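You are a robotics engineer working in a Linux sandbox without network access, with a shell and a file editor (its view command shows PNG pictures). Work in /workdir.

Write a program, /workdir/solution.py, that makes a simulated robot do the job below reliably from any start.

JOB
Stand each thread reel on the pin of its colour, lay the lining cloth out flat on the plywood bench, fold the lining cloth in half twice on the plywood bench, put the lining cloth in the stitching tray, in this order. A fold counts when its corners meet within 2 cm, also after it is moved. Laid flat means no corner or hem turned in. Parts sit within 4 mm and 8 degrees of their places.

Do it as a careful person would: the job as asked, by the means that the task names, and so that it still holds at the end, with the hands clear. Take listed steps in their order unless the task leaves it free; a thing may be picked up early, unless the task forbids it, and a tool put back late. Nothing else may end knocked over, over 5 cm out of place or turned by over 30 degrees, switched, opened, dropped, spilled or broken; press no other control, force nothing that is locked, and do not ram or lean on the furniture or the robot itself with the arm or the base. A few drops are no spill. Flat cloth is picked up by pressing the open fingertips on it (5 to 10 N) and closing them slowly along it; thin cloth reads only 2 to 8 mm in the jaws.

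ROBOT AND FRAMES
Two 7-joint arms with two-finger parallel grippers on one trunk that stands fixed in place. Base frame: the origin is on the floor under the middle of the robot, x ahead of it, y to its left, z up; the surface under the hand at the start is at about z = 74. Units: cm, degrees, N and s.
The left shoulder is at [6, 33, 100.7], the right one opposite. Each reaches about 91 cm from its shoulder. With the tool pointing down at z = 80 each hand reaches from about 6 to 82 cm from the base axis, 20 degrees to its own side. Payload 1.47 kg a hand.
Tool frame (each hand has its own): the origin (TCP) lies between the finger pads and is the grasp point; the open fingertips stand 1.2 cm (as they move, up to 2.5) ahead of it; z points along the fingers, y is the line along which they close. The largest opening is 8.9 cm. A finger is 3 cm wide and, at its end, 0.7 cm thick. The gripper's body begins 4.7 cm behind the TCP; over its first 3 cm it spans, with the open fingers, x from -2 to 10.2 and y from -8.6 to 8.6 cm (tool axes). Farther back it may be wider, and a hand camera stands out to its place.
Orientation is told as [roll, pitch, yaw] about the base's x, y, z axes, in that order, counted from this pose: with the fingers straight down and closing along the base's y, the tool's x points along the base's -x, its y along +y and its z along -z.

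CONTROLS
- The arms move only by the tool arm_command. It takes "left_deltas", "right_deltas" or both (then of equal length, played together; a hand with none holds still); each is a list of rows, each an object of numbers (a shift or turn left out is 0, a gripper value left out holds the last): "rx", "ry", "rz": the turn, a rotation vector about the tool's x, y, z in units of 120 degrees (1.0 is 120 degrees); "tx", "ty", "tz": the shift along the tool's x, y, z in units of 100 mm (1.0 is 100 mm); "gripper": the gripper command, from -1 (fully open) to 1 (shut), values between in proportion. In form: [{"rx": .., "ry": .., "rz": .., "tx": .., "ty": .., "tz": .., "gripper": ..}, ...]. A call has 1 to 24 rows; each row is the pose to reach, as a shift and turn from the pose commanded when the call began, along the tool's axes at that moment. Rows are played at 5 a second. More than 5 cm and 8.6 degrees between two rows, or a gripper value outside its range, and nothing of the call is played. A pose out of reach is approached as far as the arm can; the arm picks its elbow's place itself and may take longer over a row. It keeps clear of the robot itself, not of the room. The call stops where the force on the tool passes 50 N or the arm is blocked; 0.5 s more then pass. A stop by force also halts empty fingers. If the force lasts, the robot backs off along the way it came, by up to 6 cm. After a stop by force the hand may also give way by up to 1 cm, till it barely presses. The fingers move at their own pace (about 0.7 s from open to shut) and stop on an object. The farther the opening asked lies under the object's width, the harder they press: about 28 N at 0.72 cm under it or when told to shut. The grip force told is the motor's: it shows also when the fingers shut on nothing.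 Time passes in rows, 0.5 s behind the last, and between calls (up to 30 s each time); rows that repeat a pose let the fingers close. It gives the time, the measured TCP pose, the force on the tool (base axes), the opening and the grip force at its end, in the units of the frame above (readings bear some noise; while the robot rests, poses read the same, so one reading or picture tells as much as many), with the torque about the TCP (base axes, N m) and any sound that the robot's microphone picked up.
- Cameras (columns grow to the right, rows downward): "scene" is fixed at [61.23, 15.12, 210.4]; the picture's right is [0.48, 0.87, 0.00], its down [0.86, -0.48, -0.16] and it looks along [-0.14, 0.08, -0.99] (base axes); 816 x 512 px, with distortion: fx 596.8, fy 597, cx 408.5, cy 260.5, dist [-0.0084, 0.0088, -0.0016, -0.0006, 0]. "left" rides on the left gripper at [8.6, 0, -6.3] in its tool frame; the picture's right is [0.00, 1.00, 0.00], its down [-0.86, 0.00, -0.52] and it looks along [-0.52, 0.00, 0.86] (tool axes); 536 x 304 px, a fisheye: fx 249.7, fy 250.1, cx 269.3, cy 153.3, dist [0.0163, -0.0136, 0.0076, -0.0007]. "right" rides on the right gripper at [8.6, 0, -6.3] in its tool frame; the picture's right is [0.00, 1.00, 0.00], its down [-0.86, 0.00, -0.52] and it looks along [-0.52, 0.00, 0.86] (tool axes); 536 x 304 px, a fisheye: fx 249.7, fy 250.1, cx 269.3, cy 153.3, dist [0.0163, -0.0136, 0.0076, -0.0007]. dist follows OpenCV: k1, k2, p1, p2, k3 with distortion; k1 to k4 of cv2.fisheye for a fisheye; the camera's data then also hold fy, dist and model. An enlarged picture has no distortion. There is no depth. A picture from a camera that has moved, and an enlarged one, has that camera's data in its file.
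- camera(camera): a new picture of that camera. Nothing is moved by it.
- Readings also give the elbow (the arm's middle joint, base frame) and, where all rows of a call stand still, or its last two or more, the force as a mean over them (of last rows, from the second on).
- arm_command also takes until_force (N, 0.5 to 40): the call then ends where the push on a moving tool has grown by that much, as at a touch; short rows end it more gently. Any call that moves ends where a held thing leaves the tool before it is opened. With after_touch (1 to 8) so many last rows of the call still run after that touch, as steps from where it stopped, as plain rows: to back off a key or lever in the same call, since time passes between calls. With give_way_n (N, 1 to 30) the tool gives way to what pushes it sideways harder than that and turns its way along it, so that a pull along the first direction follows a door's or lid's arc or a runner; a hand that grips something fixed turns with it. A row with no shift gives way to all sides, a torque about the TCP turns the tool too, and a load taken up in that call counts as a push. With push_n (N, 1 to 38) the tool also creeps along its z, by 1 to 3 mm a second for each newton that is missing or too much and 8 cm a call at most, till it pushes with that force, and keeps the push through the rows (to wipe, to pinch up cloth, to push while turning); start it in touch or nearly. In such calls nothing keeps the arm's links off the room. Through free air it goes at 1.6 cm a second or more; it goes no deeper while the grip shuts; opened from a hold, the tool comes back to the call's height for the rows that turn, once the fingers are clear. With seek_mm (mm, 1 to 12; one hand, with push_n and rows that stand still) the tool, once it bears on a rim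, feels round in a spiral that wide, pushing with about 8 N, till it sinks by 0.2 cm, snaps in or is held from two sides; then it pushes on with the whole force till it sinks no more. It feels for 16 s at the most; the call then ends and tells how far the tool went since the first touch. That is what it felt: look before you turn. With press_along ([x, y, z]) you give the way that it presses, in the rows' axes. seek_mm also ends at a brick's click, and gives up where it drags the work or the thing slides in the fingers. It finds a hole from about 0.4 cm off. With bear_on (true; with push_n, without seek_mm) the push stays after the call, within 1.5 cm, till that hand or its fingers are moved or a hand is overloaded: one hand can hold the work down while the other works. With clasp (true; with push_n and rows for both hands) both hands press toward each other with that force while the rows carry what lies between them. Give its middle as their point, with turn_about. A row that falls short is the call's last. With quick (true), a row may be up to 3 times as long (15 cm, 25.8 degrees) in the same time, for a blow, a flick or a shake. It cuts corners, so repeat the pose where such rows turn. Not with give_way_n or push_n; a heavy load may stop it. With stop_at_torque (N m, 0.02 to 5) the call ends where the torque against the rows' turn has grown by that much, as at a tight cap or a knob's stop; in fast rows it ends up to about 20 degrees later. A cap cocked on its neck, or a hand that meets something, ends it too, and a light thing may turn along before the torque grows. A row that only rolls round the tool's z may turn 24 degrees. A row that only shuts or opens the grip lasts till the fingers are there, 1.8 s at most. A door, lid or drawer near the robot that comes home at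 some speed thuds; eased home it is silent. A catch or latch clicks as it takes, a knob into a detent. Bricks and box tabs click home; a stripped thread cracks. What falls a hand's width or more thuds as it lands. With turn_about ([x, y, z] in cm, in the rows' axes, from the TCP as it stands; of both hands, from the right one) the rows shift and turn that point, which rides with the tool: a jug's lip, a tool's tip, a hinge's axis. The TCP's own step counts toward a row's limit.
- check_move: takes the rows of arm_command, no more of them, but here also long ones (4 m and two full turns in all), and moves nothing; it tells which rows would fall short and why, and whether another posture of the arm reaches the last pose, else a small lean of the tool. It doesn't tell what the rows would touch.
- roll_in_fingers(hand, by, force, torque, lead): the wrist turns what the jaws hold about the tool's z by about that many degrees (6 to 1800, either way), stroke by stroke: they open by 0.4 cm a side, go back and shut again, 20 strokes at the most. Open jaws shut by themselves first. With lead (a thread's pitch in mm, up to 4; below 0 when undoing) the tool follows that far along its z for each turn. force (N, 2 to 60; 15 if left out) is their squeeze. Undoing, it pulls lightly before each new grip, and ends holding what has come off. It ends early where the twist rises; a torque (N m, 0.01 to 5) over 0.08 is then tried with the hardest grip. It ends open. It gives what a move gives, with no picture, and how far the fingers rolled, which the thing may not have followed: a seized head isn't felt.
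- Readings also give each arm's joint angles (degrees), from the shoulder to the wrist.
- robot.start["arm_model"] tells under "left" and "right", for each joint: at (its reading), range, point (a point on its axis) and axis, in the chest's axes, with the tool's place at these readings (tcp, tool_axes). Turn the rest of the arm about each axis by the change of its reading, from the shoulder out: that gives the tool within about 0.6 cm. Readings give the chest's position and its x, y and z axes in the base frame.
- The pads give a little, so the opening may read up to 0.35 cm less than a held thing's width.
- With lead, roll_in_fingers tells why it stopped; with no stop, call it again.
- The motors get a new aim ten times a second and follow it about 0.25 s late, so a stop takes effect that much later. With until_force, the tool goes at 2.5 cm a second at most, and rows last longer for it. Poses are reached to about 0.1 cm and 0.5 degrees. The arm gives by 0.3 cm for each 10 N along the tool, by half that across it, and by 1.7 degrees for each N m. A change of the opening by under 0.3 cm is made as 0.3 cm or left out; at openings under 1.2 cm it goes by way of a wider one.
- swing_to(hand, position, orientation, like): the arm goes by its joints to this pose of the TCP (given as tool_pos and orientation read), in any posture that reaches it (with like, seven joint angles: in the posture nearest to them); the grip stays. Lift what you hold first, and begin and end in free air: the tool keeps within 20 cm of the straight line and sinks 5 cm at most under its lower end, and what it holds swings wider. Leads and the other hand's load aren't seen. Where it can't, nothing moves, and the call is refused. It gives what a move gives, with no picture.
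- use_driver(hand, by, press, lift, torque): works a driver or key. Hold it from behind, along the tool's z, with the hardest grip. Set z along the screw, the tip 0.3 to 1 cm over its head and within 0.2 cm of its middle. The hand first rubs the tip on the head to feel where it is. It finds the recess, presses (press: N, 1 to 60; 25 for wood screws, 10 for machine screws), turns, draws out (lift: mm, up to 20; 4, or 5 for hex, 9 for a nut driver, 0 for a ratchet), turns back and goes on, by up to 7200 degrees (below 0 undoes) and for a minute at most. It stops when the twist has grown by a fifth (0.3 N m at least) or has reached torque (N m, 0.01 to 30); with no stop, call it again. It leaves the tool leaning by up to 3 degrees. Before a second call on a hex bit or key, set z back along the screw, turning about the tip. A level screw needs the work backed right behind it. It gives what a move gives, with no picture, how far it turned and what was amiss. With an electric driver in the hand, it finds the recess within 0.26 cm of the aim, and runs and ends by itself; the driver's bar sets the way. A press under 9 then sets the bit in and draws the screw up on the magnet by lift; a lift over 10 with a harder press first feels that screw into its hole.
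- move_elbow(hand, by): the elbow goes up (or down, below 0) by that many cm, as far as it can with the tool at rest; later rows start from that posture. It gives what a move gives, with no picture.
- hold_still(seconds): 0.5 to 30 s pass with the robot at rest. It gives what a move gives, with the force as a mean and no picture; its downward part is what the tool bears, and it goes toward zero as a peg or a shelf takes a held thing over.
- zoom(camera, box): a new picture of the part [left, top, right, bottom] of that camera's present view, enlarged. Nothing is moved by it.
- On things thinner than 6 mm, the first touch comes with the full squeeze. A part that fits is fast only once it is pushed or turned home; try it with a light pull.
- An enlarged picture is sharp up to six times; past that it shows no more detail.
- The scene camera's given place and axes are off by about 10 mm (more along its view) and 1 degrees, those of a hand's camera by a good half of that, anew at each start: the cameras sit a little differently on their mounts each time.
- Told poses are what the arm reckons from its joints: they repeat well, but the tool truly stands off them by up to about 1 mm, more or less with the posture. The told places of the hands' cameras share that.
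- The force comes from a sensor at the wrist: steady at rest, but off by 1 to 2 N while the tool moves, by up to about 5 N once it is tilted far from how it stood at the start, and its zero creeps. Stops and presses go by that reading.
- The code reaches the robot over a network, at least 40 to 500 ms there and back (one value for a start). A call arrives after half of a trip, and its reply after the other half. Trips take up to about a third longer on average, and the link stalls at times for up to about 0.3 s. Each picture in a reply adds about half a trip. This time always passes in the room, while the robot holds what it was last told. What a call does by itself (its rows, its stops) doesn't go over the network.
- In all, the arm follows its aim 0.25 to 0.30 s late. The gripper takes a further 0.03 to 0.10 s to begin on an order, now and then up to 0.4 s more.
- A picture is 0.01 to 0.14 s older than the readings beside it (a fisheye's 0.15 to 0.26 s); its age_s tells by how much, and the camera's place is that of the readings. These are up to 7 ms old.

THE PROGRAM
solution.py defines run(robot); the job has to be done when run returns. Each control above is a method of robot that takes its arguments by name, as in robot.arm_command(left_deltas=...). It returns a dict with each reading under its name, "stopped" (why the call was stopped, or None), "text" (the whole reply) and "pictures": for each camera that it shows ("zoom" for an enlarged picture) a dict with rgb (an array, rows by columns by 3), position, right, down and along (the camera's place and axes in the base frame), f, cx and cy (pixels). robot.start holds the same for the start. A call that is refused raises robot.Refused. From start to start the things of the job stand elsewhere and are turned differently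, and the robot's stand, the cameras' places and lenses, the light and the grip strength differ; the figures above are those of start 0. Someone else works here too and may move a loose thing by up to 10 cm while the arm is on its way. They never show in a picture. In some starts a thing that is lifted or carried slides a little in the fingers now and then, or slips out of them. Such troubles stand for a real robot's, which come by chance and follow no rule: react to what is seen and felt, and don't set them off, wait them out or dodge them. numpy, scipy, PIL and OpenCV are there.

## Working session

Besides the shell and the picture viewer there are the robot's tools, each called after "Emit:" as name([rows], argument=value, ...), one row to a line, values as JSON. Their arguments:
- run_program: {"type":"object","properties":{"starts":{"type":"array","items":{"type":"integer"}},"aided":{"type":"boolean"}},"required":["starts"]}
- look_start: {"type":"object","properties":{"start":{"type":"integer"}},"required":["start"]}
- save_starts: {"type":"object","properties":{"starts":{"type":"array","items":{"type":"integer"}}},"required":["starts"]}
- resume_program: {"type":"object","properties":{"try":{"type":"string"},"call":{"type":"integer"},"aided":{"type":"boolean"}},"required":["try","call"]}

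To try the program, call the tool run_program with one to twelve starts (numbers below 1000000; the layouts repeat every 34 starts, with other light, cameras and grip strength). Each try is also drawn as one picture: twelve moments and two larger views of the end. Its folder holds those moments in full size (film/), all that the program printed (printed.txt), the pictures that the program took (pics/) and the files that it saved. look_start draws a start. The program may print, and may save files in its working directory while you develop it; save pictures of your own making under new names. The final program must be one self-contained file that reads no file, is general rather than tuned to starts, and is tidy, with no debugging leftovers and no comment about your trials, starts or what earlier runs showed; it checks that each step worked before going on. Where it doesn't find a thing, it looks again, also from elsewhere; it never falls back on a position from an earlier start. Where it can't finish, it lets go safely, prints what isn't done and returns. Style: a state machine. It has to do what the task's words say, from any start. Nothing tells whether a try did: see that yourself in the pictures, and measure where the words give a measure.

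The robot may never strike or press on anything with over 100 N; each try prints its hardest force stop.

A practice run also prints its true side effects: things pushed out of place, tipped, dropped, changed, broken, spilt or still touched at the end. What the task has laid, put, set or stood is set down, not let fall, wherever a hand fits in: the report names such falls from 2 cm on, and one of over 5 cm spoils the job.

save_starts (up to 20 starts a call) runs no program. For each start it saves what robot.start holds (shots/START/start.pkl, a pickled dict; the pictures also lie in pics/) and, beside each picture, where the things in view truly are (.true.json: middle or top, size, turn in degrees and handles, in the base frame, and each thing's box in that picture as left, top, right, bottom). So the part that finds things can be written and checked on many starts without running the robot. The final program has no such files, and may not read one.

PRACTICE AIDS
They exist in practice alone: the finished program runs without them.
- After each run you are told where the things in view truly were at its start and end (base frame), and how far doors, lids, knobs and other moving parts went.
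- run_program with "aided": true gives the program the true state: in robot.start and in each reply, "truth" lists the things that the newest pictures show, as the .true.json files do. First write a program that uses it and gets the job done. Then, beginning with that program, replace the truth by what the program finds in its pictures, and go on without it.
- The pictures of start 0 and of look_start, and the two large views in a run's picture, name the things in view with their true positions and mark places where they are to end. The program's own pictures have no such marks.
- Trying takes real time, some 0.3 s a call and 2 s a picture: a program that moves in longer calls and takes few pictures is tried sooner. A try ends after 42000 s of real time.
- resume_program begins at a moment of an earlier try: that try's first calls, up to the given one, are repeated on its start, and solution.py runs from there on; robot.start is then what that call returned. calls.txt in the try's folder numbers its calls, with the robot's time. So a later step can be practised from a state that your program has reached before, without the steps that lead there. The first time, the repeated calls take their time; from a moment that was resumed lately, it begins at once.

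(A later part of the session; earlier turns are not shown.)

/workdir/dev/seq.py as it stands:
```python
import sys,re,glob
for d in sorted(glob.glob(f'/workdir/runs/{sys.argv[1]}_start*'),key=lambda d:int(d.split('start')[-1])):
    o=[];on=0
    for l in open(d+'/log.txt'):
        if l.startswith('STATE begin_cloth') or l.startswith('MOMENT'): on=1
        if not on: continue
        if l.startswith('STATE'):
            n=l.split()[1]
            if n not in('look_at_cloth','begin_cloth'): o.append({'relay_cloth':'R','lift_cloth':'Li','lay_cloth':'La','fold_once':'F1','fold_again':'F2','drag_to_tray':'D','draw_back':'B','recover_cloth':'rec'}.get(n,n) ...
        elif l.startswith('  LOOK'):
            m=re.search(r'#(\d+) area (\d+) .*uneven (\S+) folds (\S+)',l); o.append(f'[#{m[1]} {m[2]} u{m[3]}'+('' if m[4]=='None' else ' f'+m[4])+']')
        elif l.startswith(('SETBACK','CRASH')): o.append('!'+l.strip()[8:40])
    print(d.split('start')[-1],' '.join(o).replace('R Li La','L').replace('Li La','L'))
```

```bash
cd /workdir; ls -d runs/056*; python dev/seq.py 056 2>&1 | cut -c1-400 | head -30; grep -n "STATE\|SETBACK\|LOOK\|TRAIL\|PINCH" runs/056_start3/log.txt | cut -c1-200 | tail -32
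```

```text
runs/056_start1
runs/056_start10
runs/056_start11
runs/056_start12
runs/056_start13
runs/056_start2
runs/056_start3
runs/056_start4
runs/056_start6
runs/056_start7
runs/056_start8
runs/056_start9
1 [#57 386 u9.9] L [#76 1055 u1.6] L [#97 1385 u2.2] B [#109 1485 u0.3] L [#129 1545 u0.7] B [#142 1620 u0.4 f0] F1 [#159 813 u0.4 f1] F2 [#174 799 u0.4 f1] F2 [#190 786 u0.5 f1] F2 [#207 419 u0.9 f2] D [#220 331 u1.6 f2] L [#239 702 u5.2] L [#260 762 u16.2] L [#282 1454 u2.0] B [#293 1598 u0.7 f0] F1 [#308 798 u1.3 f1] F2 [#325 417 u1.4 f2] D [#340 333 u1.7 f2] L [#359 386 u8.9] Li
2 [#82 380 u7.8] L [#100 1416 u5.4] L [#120 1545 u1.5] B L [#138 1587 u2.0] L [#156 1572 u0.6] B L [#174 1597 u1.1] L [#192 1520 u0.8] B Li !stopped in row 10 (right hand):  rec [#207 1520 u1.2] B L !stopped in row 13 (left hand): t rec La !stopped in row 10 (right hand):  rec [#231 495 u3.1] L [#251 837 u4.0] L [#270 1485 u1.8] B [#284 1569 u1.7] L [#305 1432 u0.7] B L [#325 1312 u1.3] B [#337 14
3 [#42 465 u10.1] L [#60 1545 u0.9] L [#80 1534 u0.6] B L [#98 1616 u1.2] L [#116 1625 u1.3] L [#134 1626 u1.4] L [#152 1621 u1.7] L [#170 1620 u2.2] L [#188 1623 u1.4] L [#206 1602 u1.8] L [#224 753 u4.3] L [#239 476 u8.7] L [#260 312 u7.2] Li !stopped in row 15 (right hand):  rec !the lining cloth is not to be se rec !the lining cloth is not to be se rec !the lining cloth is not to be se rec !th
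4 [#58 428 u9.1] L [#78 1535 u1.5] L [#98 1603 u0.8 f0] F1 [#117 821 u0.5 f1] F2 [#132 788 u1.2 f1] L [#152 590 u4.3] L [#172 828 u2.8] L [#193 843 u3.9] L [#213 942 u16.1] L [#235 1519 u0.9] B [#249 1596 u0.6 f0] F1 [#265 798 u0.9 f1] F2 [#283 421 u3.2 f1] L [#302 455 u9.5] L [#322 643 u13.3] L [#341 748 u3.4] L [#359 1610 u0.5] B [#373 1608 u0.5 f0] F1 [#389 802 u2.1 f0] L
6 [#57 459 u5.8] L [#75 754 u8.5] L [#96 1558 u1.9] B [#109 1599 u0.7 f0] F1 [#126 808 u0.5 f1] F2 [#143 412 u2.9 f1] L [#164 346 u2.9] Li !no clear way for the right arm rec [#171 346 u2.9] Li !no clear way for the right arm rec [#178 346 u2.9] L [#192 495 u6.2] L [#212 1020 u6.0] L [#233 1363 u2.6] B [#245 1473 u2.1] L [#266 1557 u1.5] B [#279 1594 u1.1] L [#299 1526 u0.5] B [#311 1617 u0.5 f0] 
7 [#58 424 u9.0] L [#76 992 u5.4] L [#96 1418 u1.6] L [#117 1492 u1.0] B [#129 1571 u0.9] L [#147 1489 u0.5] B [#159 1610 u0.6 f0] F1 [#175 808 u0.8 f1] F2 [#191 713 u1.5 f1] L [#208 795 u0.9] L [#226 857 u11.3] L [#249 1448 u3.4] L [#268 1505 u0.8] B [#280 1592 u1.2] L [#301 1485 u2.6] B [#313 1589 u1.4] L [#334 1472 u1.3] B [#346 1609 u1.2] L [#365 1554 u1.9] L [#384 1465 u1.6] L [#403 1528 u2.1
8 [#48 375 u9.3] L [#67 1202 u2.2] L [#85 1382 u1.8] L [#105 1444 u0.6] L [#123 1538 u2.5] B [#136 1620 u0.5 f0] F1 [#152 815 u0.5 f1] F2 [#169 428 u1.0 f2] D [#184 320 u1.2 f2] L [#202 1165 u12.8] B L [#222 1210 u5.1] B L [#245 1428 u2.2] L [#264 1602 u1.0] L [#282 1503 u1.1] B [#295 1613 u0.9] L [#314 1567 u1.2] B [#326 1615 u1.2] L [#344 1594 u0.7 f0] F1 L [#362 1526 u0.9] B [#375 1586 u1.5] L 
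9 [#36 414 u9.4] L [#54 849 u9.5] L [#72 1534 u1.1] L [#90 1517 u0.8] B [#101 1606 u0.5 f0] F1 [#117 808 u0.7 f1] F2 [#134 401 u0.9 f2] D [#148 347 u1.1 f2] L [#167 845 u18.2] L [#185 1040 u2.6] L [#203 1272 u1.2] B [#216 1340 u2.1] L [#236 1521 u1.1] B [#248 1580 u0.8 f0] F1 [#264 791 u1.2 f1] F2 [#281 416 u3.5 f1] L [#298 369 u9.5] L [#316 561 u5.5] L
10 [#51 428 u8.7] L [#69 1559 u1.5] L [#89 1600 u1.3] L [#108 1556 u0.7] B [#122 1623 u0.4 f0] F1 [#139 816 u0.5 f1] F2 [#157 452 u3.8 f1] L [#176 926 u17.6] L [#195 1266 u2.6] L [#215 1518 u1.2] B [#228 1612 u0.9] L [#247 1557 u1.6] B [#259 1622 u0.9] L [#278 1562 u1.0] B [#291 1625 u0.9 f0] F1 [#308 825 u1.3 f0] L [#327 817 u1.6] L [#347 835 u3.5] L [#365 777 u1.6] L [#380 544 u8.3] Li !stopped 
11 [#62 469 u10.6] L [#81 1358 u4.0] L [#102 1486 u0.8] L [#122 1463 u1.1] B [#136 1598 u0.8 f0] F1 [#153 802 u1.0 f1] F2 [#170 408 u3.0 f1] L [#188 432 u270.7] L [#208 546 u11.9] L [#227 1388 u2.2] L [#247 1577 u1.0] Li !stopped in row 1 (left hand): th rec [#262 1572 u1.0] L [#282 1416 u1.9] B [#296 1528 u3.2] L [#316 1447 u1.8] L [#335 1535 u1.6] B [#349 1592 u0.8 f0] F1 [#367 793 u0.9 f1] F2
12 [#52 429 u7.2] L [#71 1092 u13.6] L [#90 1547 u1.1] L [#108 1523 u1.0] B L [#127 1541 u0.5] B [#141 1609 u0.5 f0] F1 [#158 812 u0.4 f1] F2 [#175 416 u1.2 f2] D L [#193 529 u10.2] L [#212 325 u3.5] L [#231 955 u14.4] L [#249 1546 u1.2] B L [#268 1539 u0.5] B [#282 1603 u0.4 f0] F1 [#299 820 u1.7 f0] L [#317 843 u2.7] L [#337 880 u2.4] L [#357 889 u3.9] Li
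13 [#54 429 u8.3] L [#73 1545 u3.0] L [#93 1503 u0.8] B [#106 1600 u0.6 f0] F1 [#122 807 u0.5 f1] F2 [#139 395 u2.9 f1] L [#163 360 u2.4] L [#183 326 u1.2] L !stopped in row 4 (right hand): t rec [#206 482 u6.7] L [#227 624 u1.6] L [#247 652 u1.8] L [#265 727 u10.7] L [#284 788 u5.2] L [#303 835 u15.8] L [#322 1493 u1.3] B [#336 1599 u0.5 f0] F1 [#353 809 u0.8 f1] F2
843:STATE look_at_cloth
845:SETBACK the lining cloth is not to be seen
846:STATE recover_cloth
853:STATE look_at_cloth
855:SETBACK the lining cloth is not to be seen
856:STATE recover_cloth
863:STATE look_at_cloth
865:SETBACK the lining cloth is not to be seen
866:STATE recover_cloth
873:STATE look_at_cloth
875:SETBACK the lining cloth is not to be seen
876:STATE recover_cloth
883:STATE look_at_cloth
885:SETBACK the lining cloth is not to be seen
886:STATE recover_cloth
893:STATE look_at_cloth
895:SETBACK the lining cloth is not to be seen
896:STATE recover_cloth
903:STATE look_at_cloth
905:SETBACK the lining cloth is not to be seen
906:STATE recover_cloth
913:STATE look_at_cloth
915:SETBACK the lining cloth is not to be seen
916:STATE recover_cloth
923:STATE look_at_cloth
925:SETBACK the lining cloth is not to be seen
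926:STATE recover_cloth
933:STATE look_at_cloth
935:SETBACK the lining cloth is not to be seen
936:STATE recover_cloth
943:STATE look_at_cloth
945:SETBACK the lining cloth is not to be seen
```

```bash
cd /workdir; cat dev/seq.py dev/lays2.py dev/lk.py dev/folds.py | cut -c1-260
```

```text
import sys,re,glob
for d in sorted(glob.glob(f'/workdir/runs/{sys.argv[1]}_start*'),key=lambda d:int(d.split('start')[-1])):
    o=[];on=0
    for l in open(d+'/log.txt'):
        if l.startswith('STATE begin_cloth') or l.startswith('MOMENT'): on=1
        if not on: continue
        if l.startswith('STATE'):
            n=l.split()[1]
            if n not in('look_at_cloth','begin_cloth'): o.append({'relay_cloth':'R','lift_cloth':'Li','lay_cloth':'La','fold_once':'F1','fold_again':'F2','drag_to_tray':'D','draw_back':'B','recover_cloth':'rec'}.get(n,n))
        elif l.startswith('  LOOK'):
            m=re.search(r'#(\d+) area (\d+) .*uneven (\S+) folds (\S+)',l); o.append(f'[#{m[1]} {m[2]} u{m[3]}'+('' if m[4]=='None' else ' f'+m[4])+']')
        elif l.startswith(('SETBACK','CRASH')): o.append('!'+l.strip()[8:40])
    print(d.split('start')[-1],' '.join(o).replace('R Li La','L').replace('Li La','L'))
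import sys,re,glob,numpy as np
rows=[]
for run in sys.argv[1].split(','):
  for d in sorted(glob.glob(f'/workdir/runs/{run}_start*'),key=lambda d:int(d.split('start')[-1])):
    prev=None;cur=None;par=''
    for l in open(d+'/log.txt'):
        if l.startswith('PARAM'): par=l
        if l.startswith('STATE lift_cloth'): cur=dict(st=d.split('/')[-1].replace('_start',':'),before=prev,ins=[],looks=[],par=par); rows.append(cur)
        elif l.startswith('STATE fold') or l.startswith('STATE drag'): cur=None
        if l.startswith('  LOOK'):
            m=re.search(r'#(\d+) area (\d+) .*uneven (\S+) folds (\S+)',l); prev=int(m[2])
            if cur: cur['looks'].append((int(m[1]),prev,float(m[3]),m[4]))
        if not cur: continue
        if l.startswith('  PINCH'):
            m=re.search(r' in (\S+) ridge (\S+) open (\S+)',l); cur['ins'].append(int(m[1])); cur['op']=m[3]; cur['ridge']=m[2]
        if l.startswith('  TRAIL'):
            m=re.search(r'dir (\S+) run \S+ \w+ \[\s*(\S+)\s+\S+\s+(\S+?)\s*\]',l); cur['dir']=int(float(m[1])); cur['x']=float(m[2]); cur['z']=float(m[3])
        if l.startswith('  SWEEPS'): cur['sw']=l.split()[1:]
for r in rows:
    if r['before'] and r['before']>=int(sys.argv[2]) and r['looks'] and 'dir' in r:
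        print(r['st'],r['before'],'in',r['ins'],r['op'],r['ridge'][0],'sw',r.get('sw',''),'dir',r['dir'],f"x{r['x']:.0f} z{r['z']:.1f}",'->',*[f'#{n} {a} u{u}'+(' FLAT' if f=='0' else '') for n,a,u,f in r['looks'][-1:]])
"""lk.py NNN start#n ... : pictures of looks"""
from lib import *
from PIL import Image
args=[a for a in sys.argv[2:] if '=' not in a]; kw=dict(a.split('=') for a in sys.argv[2:] if '=' in a)
S=int(kw.get('size',330)); C=int(kw.get('cols',6)); ims=[]; VV={}
for a in args:
    st,n=a.split('#'); V=VV.get(st) or VV.setdefault(st,run_views(f'{sys.argv[1]}_start{st}'))
    n=max(k for k in V.ns if k<=int(n) and V.J[k]['control']=='zoom' and V.J[k]['args']['camera']=='scene'); v=V[n]
    g=Grid((15,-70),(105,70),.5); P=g.points(74.2); P=P[largest_patch(cloth_share(v.tones_at(P))>.5)][:,:2]
    c=(P.min(0)+P.max(0))/2; h=(P.max(0)-P.min(0)).max()/2+2
    g=Grid(c-h,c+h,2*h/S); px=np.nan_to_num(v.pixels(g.points(74.2)),nan=-5).astype(np.float32)
    im=cv2.remap(v.rgb,px,None,cv2.INTER_LINEAR)[:S,:S].copy()
    for t in V.J[n].get('truth',[]):
        if t['name']=='lining cloth':
            for p in t['own_corners']: cv2.circle(im,tuple(((np.array(p[:2])-g.low)/g.cell).astype(int)[::-1].tolist()),3,(0,255,255),1)
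    im=np.ascontiguousarray(im[::-1,::-1]); cv2.putText(im,a,(S//2-30,S//2),0,.5,(255,255,255),1); ims.append(im)
while len(ims)%C: ims.append(ims[0]*0)
Image.fromarray(np.vstack([np.hstack(ims[i:i+C]) for i in range(0,len(ims),C)])).save('/workdir/tmp/a.png')
import sys,re,glob,numpy as np,itertools
def spread(C,n):
    D=np.linalg.norm(C[:,None,:]-C[None],axis=2)
    return min(max(D[0,1],D[2,3]),max(D[0,3],D[1,2])) if n=='F1' else D.max()
for run in sys.argv[1].split(','):
  for d in sorted(glob.glob(f'/workdir/runs/{run}_start*'),key=lambda d:int(d.split('start')[-1])):
    kind=None;o=[]
    for l in open(d+'/log.txt'):
        if l.startswith('STATE') and 'look' not in l and 'recover' not in l:
            kind={'fold_once':'F1','fold_again':'F2','fold_over':'F2','fold_hanging':'F1','drag_to_tray':'D'}.get(l.split()[1]); ev=[]
        if kind and l.startswith('  PINCH'):
            m=re.search(r'PINCH (\w).* in (\S+) .* lean \[(.*?)\] -> w (\S+)',l); ev.append(f'w{m[4]}' if kind=='F1' else f'{m[1]} in{m[2]} l{np.linalg.norm(np.array(m[3].split(),float)):.0f} w{m[4]}')
        if kind and l.startswith('  TRAIL'): ev.append('d'+l.split()[4]+'/'+l.split()[6])
        if kind and l.startswith('SETBACK'): ev.append('!'+l[8:28])
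        if kind and l.startswith('  LOOK'):
            m=re.search(r'#(\d+) area (\d+) .*uneven (\S+) folds (\S+) stuck \d+ (.*)',l); t=eval(m[5])
            o.append(f"{kind}#{m[1]} {' '.join(ev)} {m[2]} u{m[3]} S{spread(np.array(t[1]),kind) if t else -1:.1f}"); kind=None
    if o: print(d.split('start')[-1],' | '.join(o))
```

```bash
cd /workdir; sed -n '/LOOK #224/,/not to be seen/p' runs/056_start3/log.txt | grep -v "camera\|zoom" | cut -c1-230 | head -90; cd dev; python lk.py 056 3#80 3#98 3#116 3#134 3#152 3#170 3#188 3#206 3#224 3#239 3#260 size=260 cols=6
```

```text
  LOOK #224 area 753 sides [49.8  32.59 18.83 30.83] uneven 4.3 folds None stuck 6 (0.46, [[48.9, 9.8, 74.1], [18.6, -8.1, 73.3], [38.3, 24.2, 74.1], [19.8, 37.5, 74.7]])
STATE lift_cloth
  #225 [536.4s real 1532 cpu 20] swing  L [46.47 10.74 90.97] h-53 l[-0. -0.] w6.05 F[0.5 0.  0.2] T[-0.06 -0.06 -0.01] dq 51 off 7.3
  #226 [538.1s real 1533 cpu 20] arm_c  L [46.33 10.63 83.22] h-53 l[0. 0.] w5.52 F[0.4 0.1 0.4] T[-0.06 -0.04 -0.02]
      C 48.9,9.8,74.1 18.6,-8.1,73.3 38.3,24.2,74.1 19.8,37.5,74.7 0.46 78.1
  #227 [540.8s real 1535 cpu 20] arm_c {'until_force': 15.0} L [46.4  10.66 77.97] h-53 l[ 0. -0.] w5.52 F[0.4 0.1 0.7] T[-0.05 -0.03 -0.01]
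      C 48.9,9.8,74.1 18.6,-8.1,73.3 38.3,24.2,74.1 19.8,37.5,74.7 0.46 78.1
  #228 [542.0s real 1537 cpu 20] arm_c  L [46.49 10.66 76.31] h-53 l[0. 0.] w5.61 F[-0.5  0.8  5.2] T[-0.19 -0.07  0.03]
      C 48.9,9.8,74.1 18.6,-8.1,73.3 38.3,24.2,74.1 19.8,37.5,74.7 0.46 78.1
  #229 [542.8s real 1540 cpu 20] arm_c  L [46.48 10.65 76.28] h-54 l[-0. -0.] w5.63 F[-1.8  0.9  8.1] T[-0.28 -0.02  0.04]
      C 48.9,9.8,74.1 18.6,-8.1,73.3 38.3,24.2,74.1 19.8,37.5,74.7 0.46 78.1
  #230 [546.4s real 1554 cpu 20] arm_c  L [44.21  9.04 76.6 ] h-53 l[-0.  0.] w0.2 F[ 0.6 -0.1  1.2] T[-0.04 -0.09 -0.01]
      C 45.5,7.4,74.1 18.6,-8.3,73.4 38.3,24.2,74.1 19.9,37.5,74.6 0.44 78.1
  PINCH left spot [44.19  9.03] in -143 ridge False open 5.5 F 10.0 h-53 lean [ 0. -0.] -> w 0.2
  #231 [549.6s real 1566 cpu 20] arm_c  L [ 53.8   13.95 124.7 ] h-53 l[11. -4.] w0.2 F[ 0.2  0.  -0.9] T[-0.01 -0.01 -0.02]
      C 55.5,12.1,122.6 62.8,8.9,89.8 43.9,25.1,74.3 61.2,13.9,87.5 0.11 124.3
STATE lay_cloth
  TRAIL hands 1 dir 8 run 55 left [70.11 16.07 76.5 ] h-45 l[0. 0.]
  #232 [553.4s real 1581 cpu 20] arm_c  L [ 15.63   7.88 122.8 ] h-45 l[-4. 11.] w0.2 F[ 0.7 -0.6  0. ] T[-0.03 -0.14  0.01]
      C 16.9,6.9,120.0 18.1,8.7,86.9 19.5,10.9,71.6 13.0,6.7,85.5 0.08 122.3
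  #233 [558.6s real 1605 cpu 20] arm_c  L [66.08 15.57 80.34] h-45 l[-0.  0.] w0.2 F[0.3 0.3 0.3] T[-0.06 -0.02  0.01]
      C 67.6,14.1,77.8 42.2,12.7,74.1 17.6,13.3,69.9 35.5,8.6,74.1 0.3 79.6
  #234 [560.9s real 1616 cpu 20] arm_c {'until_force': 15.0} L [70.08 16.11 78.96] h-45 l[-0.  0.] w0.2 F[ 0.2  0.1 -0.4] T[-0.05 -0.05  0.  ]
      C 71.6,14.6,76.4 45.7,13.2,74.1 18.2,14.8,73.4 38.5,9.1,74.1 0.31 78.4
  #235 [562.7s real 1619 cpu 20] arm_c  L [70.1  16.1  78.95] h-45 l[-0.  0.] w6.01 F[0.5 0.2 0.3] T[-0.08 -0.05 -0.01]
      C 72.3,15.8,74.1 45.7,13.2,74.1 18.2,14.8,73.4 38.5,9.1,74.1 0.32 78.3
  #236 [564.9s real 1621 cpu 20] arm_c  L [72.32 16.4  90.92] h-45 l[ 0. -0.] w6.01 F[ 0.8  0.2 -0.1] T[-0.09 -0.09 -0.01]
      C 72.3,15.8,74.1 45.7,13.2,74.1 18.2,14.8,73.4 38.5,9.1,74.1 0.32 78.3
STATE look_at_cloth
  #237 [568.3s real 1624 cpu 20] swing  L [32.01 47.97 94.99] h15 l[-0. -0.] w6.01 F[ 0.5  0.4 -0.1] T[-0.02 -0.09 -0.01] dq 96 off 1.2
  LOOK #239 area 476 sides [13.15 49.71 11.67 55.62] uneven 8.7 folds None stuck 7 (0.32, [[72.3, 15.8, 74.1], [45.7, 13.2, 74.1], [18.2, 14.8, 73.4], [38.5, 9.1, 74.1]])
STATE lift_cloth
  #240 [571.5s real 1628 cpu 21] swing  R [ 44.98 -21.97 100.  ] h-3 l[11.  9.] w6.01 F[0.5 0.2 0.6] T[-0.05 -0.09 -0.02] dq 71 off 0.4
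  #241 [573.9s real 1629 cpu 21] swing  R [69.04 14.85 90.96] h39 l[22. 17.] w6.01 F[0.5 0.3 0.2] T[-0.   -0.09 -0.  ] dq 79 off 1.4
  #242 [576.6s real 1631 cpu 21] swing  L [40.09  6.22 90.99] h32 l[6. 4.] w6.01 F[ 0.2 -0.1 -0.2] T[ 0.05 -0.02 -0.  ] dq 92 off 4.3
  #243 [577.7s real 1632 cpu 21] arm_c  L [40.04  6.3  83.36] h32 l[6. 4.] w5.52 F[ 0.4 -0.2  0.1] T[ 0.07 -0.04 -0.02] R [69.04 14.8  83.64] h39 l[22. 18.] w5.52 F[0.2 0.  0. ] T[ 0.01 -0.03 -0.  ]
      C 72.3,15.8,74.1 45.7,13.2,74.1 18.2,14.8,73.4 38.5,9.1,74.1 0.32 78.3
  #244 [580.4s real 1639 cpu 21] arm_c {'until_force': 15.0} L [40.05  6.18 78.11] h32 l[6. 4.] w5.52 F[ 0.2 -0.2 -0.2] T[ 0.06 -0.03 -0.02] R [69.1  14.83 78.49] h39 l[22. 18.] w5.52 F[0.6 0.4 0. ] T[-0.   -0.1   0.01]
      C 72.3,15.9,74.1 45.7,13.2,74.1 18.2,14.8,73.5 38.5,9.2,74.1 0.32 77.9
  #245 [581.6s real 1644 cpu 21] arm_c  L [40.09  6.19 76.53] h32 l[6. 4.] w5.57 F[0.  0.8 6.1] T[ 0.2  -0.12  0.01] R [69.12 14.87 76.71] h39 l[22. 18.] w5.52 F[ 0.7 -1.   3.3] T[ 0.19 -0.12  0.01]
      C 72.3,15.8,74.1 45.6,13.1,74.1 18.4,15.0,73.7 38.6,9.1,74.0 0.32 78.0
  #246 [582.4s real 1647 cpu 21] arm_c  L [40.14  6.15 76.5 ] h32 l[6. 4.] w5.63 F[-1.2  1.4  8.8] T[ 0.32 -0.14  0.01] R [69.15 14.86 76.67] h39 l[22. 18.] w5.57 F[-0.1 -0.8  4.8] T[ 0.17 -0.1   0.04]
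      C 72.3,15.8,74.1 45.6,13.1,74.1 18.4,15.0,73.7 38.6,9.1,74.0 0.32 78.0
  #247 [586.0s real 1668 cpu 21] arm_c  L [38.69  8.52 76.96] h32 l[6. 3.] w0.73 F[ 1.  -0.8  2.8] T[ 0.03 -0.06 -0.02] R [67.27 16.88 76.99] h39 l[22. 17.] w0.24 F[ 0.4 -0.1  0.7] T[ 0.03 -0.03 -0.01]
      C 69.8,18.8,75.7 45.6,13.3,74.0 18.7,15.2,74.0 38.0,9.8,74.0 0.27 78.2
  PINCH right spot [68.13 17.59] in 129 ridge False open 5.5 F 10.0 h39 lean [22. 18.] -> w 0.24
  PINCH left spot [38.82  8.7 ] in 122 ridge False open 5.5 F 10.0 h32 lean [6. 4.] -> w 0.73
  #248 [591.8s real 1704 cpu 21] arm_c  L [ 53.98  28.51 124.4 ] h-90 l[ 6. -0.] w0.33 F[ 0.4  0.2 -0.1] T[-0.06  0.03 -0.02] R [ 53.48  -1.45 124.59] h-90 l[15. 10.] w0.2 F[0.5 0.6 0.4] T[-0.1   0.08 -0.03]
      C 54.1,-2.9,121.7 53.8,26.4,109.2 57.5,36.5,100.8 52.8,30.0,116.0 0.14 124.7
  #249 [592.7s real 1710 cpu 21] move_ {'by': 12.0} L [ 53.98  28.52 124.4 ] h-90 l[ 6. -0.] w0.33 F[0.3 0.1 0.1] T[-0.05 -0.   -0.03]
        left hand out of reach, approached as far as the arm can: row 1
  #250 [594.3s real 1720 cpu 21] arm_c {'until_force': 2.5} L [ 53.94  30.1  124.51] h-90 l[ 6. -0.] w0.33 F[ 0.6 -1.9 -0.4] T[-0.11  0.05 -0.02] R [ 53.43  -2.98 124.6 ] h-90 l[15. 10.] w0.2 F[0.  2.7 0.2] T[-0.03  0.07 -0.04]
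        stopped in row 1 (left hand): the force on the tool changed by as much as was asked; the commanded pose now lies on the row's line, as far along as the tool got
      C 54.1,-4.4,121.7 53.5,25.8,110.3 58.3,36.0,101.1 52.9,31.9,116.1 0.12 124.7
STATE lay_cloth
  TRAIL hands 2 dir 180 run 51 right [20.5  -1.43 76.5 ] h-90 l[0. 0.] left [20.5  30.43 76.95] h-90 l[-28.   5.]
  #251 [598.2s real 1745 cpu 21] arm_c  L [ 70.66  30.3  118.67] h-90 l[26.  2.] w0.33 F[ 0.3 -1.3 -0.8] T[-0.05 -0.07 -0.02] R [ 70.44  -2.15 119.  ] h-90 l[32. 15.] w0.2 F[0.3 1.2 0.2] T[-0.08  0.03 -0.01]
      C 71.9,-3.3,116.2 70.9,26.4,103.9 76.6,37.6,96.1 70.8,32.2,110.3 0.13 119.1
  #252 [602.8s real 1776 cpu 21] arm_c  L [25.73 30.21 80.41] h-90 l[-27.   5.] w0.33 F[ 0.9 -0.4  1.1] T[-0.01 -0.01 -0.  ] R [24.52 -1.3  80.25] h-90 l[0. 0.] w0.2 F[0.  0.6 0.3] T[0.01 0.02 0.01]
      C 24.4,-3.2,77.6 30.3,27.8,74.1 47.0,34.4,75.5 24.0,31.6,74.1 0.24 81.3
  #253 [605.1s real 1795 cpu 21] arm_c {'until_force': 15.0} L [21.61 30.22 79.14] h-90 l[-27.   5.] w0.33 F[ 0.7 -0.6  0.8] T[-0.02 -0.    0.  ] R [20.57 -1.43 79.02] h-90 l[0. 0.] w0.2 F[-0.1  1.3  0.1] T[0.03 0.06 0.01]
      C 20.4,-3.3,76.3 28.3,28.1,74.1 43.4,35.5,75.0 21.8,31.5,74.1 0.25 80.1
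  #254 [606.9s real 1804 cpu 21] arm_c  L [21.61 30.24 79.13] h-90 l[-27.   5.] w6.05 F[1.1 0.  0.8] T[-0.09 -0.03  0.  ] R [20.58 -1.42 79.  ] h-90 l[0. 0.] w6.01 F[0.4 0.3 0.3] T[-0.06  0.05  0.01]
      C 21.0,7.5,53.3 27.6,26.7,74.1 42.6,32.8,74.1 21.8,31.5,74.1 0.24 78.0
  #255 [608.3s real 1810 cpu 21] arm_c  L [19.2  30.26 91.01] h-90 l[-28.   5.] w6.05 F[0.6 0.3 0.9] T[-0.03  0.01  0.01] R [18.22 -1.47 91.04] h-90 l[0. 0.] w6.01 F[0.  0.3 0.2] T[-0.01  0.06  0.01]
      C 21.2,6.9,53.5 27.6,26.7,74.1 42.6,32.8,74.1 21.8,31.5,74.1 0.24 78.0
STATE look_at_cloth
  #256 [610.7s real 1818 cpu 22] swing  L [32.04 48.   90.01] h15 l[-0. -0.] w6.05 F[0.1 0.2 0.3] T[-0.   -0.02 -0.02] dq 61 off 0.7
  #257 [611.7s real 1822 cpu 22] swing  L [32.03 48.   95.07] h15 l[-0.  0.] w6.05 F[0.5 0.2 0.3] T[ 0.   -0.09 -0.01] dq 10 off 1.0
  #258 [615.7s real 1835 cpu 22] swing  R [ 20.96 -58.97 101.04] h-45 l[0. 0.] w6.01 F[0.3 0.5 0.4] T[-0.1   0.01  0.01] dq 162 off 1.7
  LOOK #260 area 312 sides [15.8  30.56 18.05 19.76] uneven 7.2 folds None stuck 8 (0.24, [[21.8, 7.2, 53.5], [27.6, 26.7, 74.1], [42.6, 32.8, 74.1], [21.8, 31.5, 74.1]])
STATE lift_cloth
  #261 [617.9s real 1845 cpu 22] swing  L [21.1  36.6  90.99] h39 l[-22. -18.] w6.05 F[0.8 0.3 0.5] T[ 0.08 -0.04  0.01] dq 38 off 1.5
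  #262 [620.5s real 1853 cpu 22] swing  R [ 46.76 -27.75  97.82] h-64 l[3. 2.] w6.01 F[0.4 0.1 0.5] T[-0.08 -0.01  0.01] dq 84 off 1.7
  #263 [622.9s real 1862 cpu 22] swing  R [20.18 16.21 90.96] h-84 l[-1.  7.] w6.01 F[0.1 0.6 0.4] T[-0.04  0.09  0.01] dq 85 off 1.7
  #264 [623.9s real 1866 cpu 22] arm_c  L [21.1  36.63 83.64] h40 l[-22. -18.] w5.52 F[0.8 1.  0.7] T[-0.02 -0.06  0.02] R [20.35 16.3  83.41] h-84 l[-1.  7.] w5.48 F[0.2 0.4 0.5] T[-0.04  0.06  0.  ]
      C 21.8,7.2,53.5 27.6,26.7,74.1 42.6,32.8,74.1 21.8,31.5,74.1 0.24 78.0
  #265 [626.7s real 1877 cpu 22] arm_c {'until_force': 15.0} L [21.06 36.72 78.39] h40 l[-21. -18.] w5.52 F[0.4 1.1 0.3] T[-0.06 -0.06  0.01] R [20.29 16.16 78.13] h-84 l[-1.  7.] w5.48 F[0.2 0.4 0.1] T[-0.04  0.05  0.01]
      C 21.8,7.3,53.5 27.6,26.7,74.1 41.9,31.7,74.1 21.7,31.2,74.1 0.23 77.2
  #266 [627.9s real 1882 cpu 22] arm_c  L [21.18 36.65 76.67] h39 l[-21. -18.] w5.57 F[1.2 0.6 3.3] T[-0.03 -0.11  0.05] R [20.22 16.2  76.38] h-84 l[-1.  7.] w5.52 F[ 0.  -0.9  3.5] T[0.05 0.16 0.02]
      C 21.8,7.2,53.5 27.5,26.7,74.1 41.1,30.7,74.1 21.5,31.0,74.0 0.23 77.5
  #267 [628.7s real 1885 cpu 22] arm_c  L [21.2  36.64 76.63] h39 l[-22. -18.] w5.63 F[-1.1 -3.1 14.2] T[-0.18 -0.08  0.06] R [20.37 16.23 76.3 ] h-84 l[-1.  7.] w5.57 F[ 0.7 -1.2  6.1] T[0.16 0.2  0.05]
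      C 21.9,7.2,53.5 27.5,26.7,74.1 41.1,30.8,74.1 21.5,31.0,74.0 0.23 77.5
  #268 [632.0s real 1903 cpu 22] arm_c  L [22.93 34.58 77.1 ] h39 l[-22. -18.] w0.35 F[0.9 0.9 0.8] T[ 0.   -0.12  0.01] R [22.97 16.44 76.79] h-84 l[-1.  7.] w0.0 F[0.  0.5 0.8] T[-0.03  0.08  0.  ]
        stopped in row 15 (right hand): the held thing left the tool; the commanded pose is now the measured one
      C 21.5,4.0,56.0 27.5,26.4,74.1 41.0,31.1,74.1 21.7,30.4,74.1 0.24 77.6
SETBACK stopped in row 15 (right hand): the held thing left the tool; the commanded pose is now the measured one
STATE recover_cloth
  #269 [632.9s real 1909 cpu 22] arm_c {'until_force': 8} L [22.88 34.57 78.02] h39 l[-22. -18.] w0.35 F[0.7 0.4 0.2] T[ 0.05 -0.05  0.01]
      C 19.3,3.8,55.8 27.5,26.4,74.1 41.1,31.1,74.1 21.7,30.4,74.1 0.23 77.7
```

View /workdir/tmp/a.png

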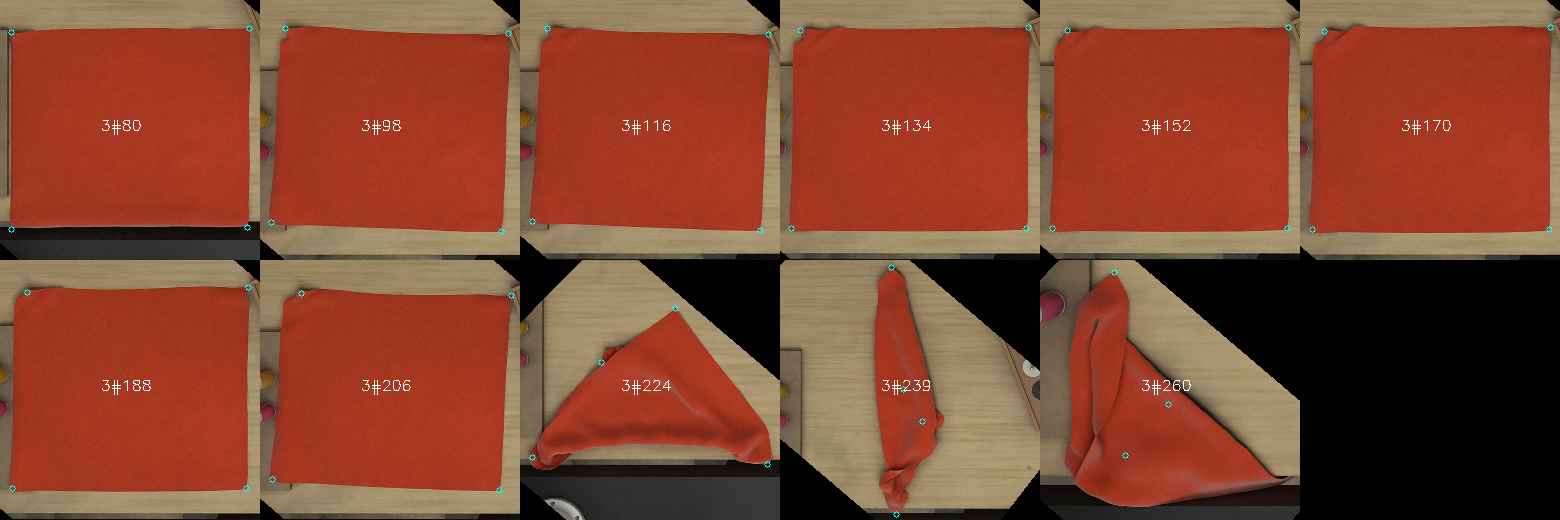

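```bash
cd /workdir/dev; python lk.py 056 1#97 1#109 1#129 2#120 2#138 2#156 2#174 2#270 2#284 2#305 4#78 4#98 6#96 6#245 6#279 7#96 7#117 7#129 7#280 7#313 7#346 7#365 8#85 8#105 8#123 8#264 8#295 8#326 9#72 10#69 10#89 10#228 10#259 11#102 11#247 12#90 size=280 cols=6
```

```text
(no output)
```

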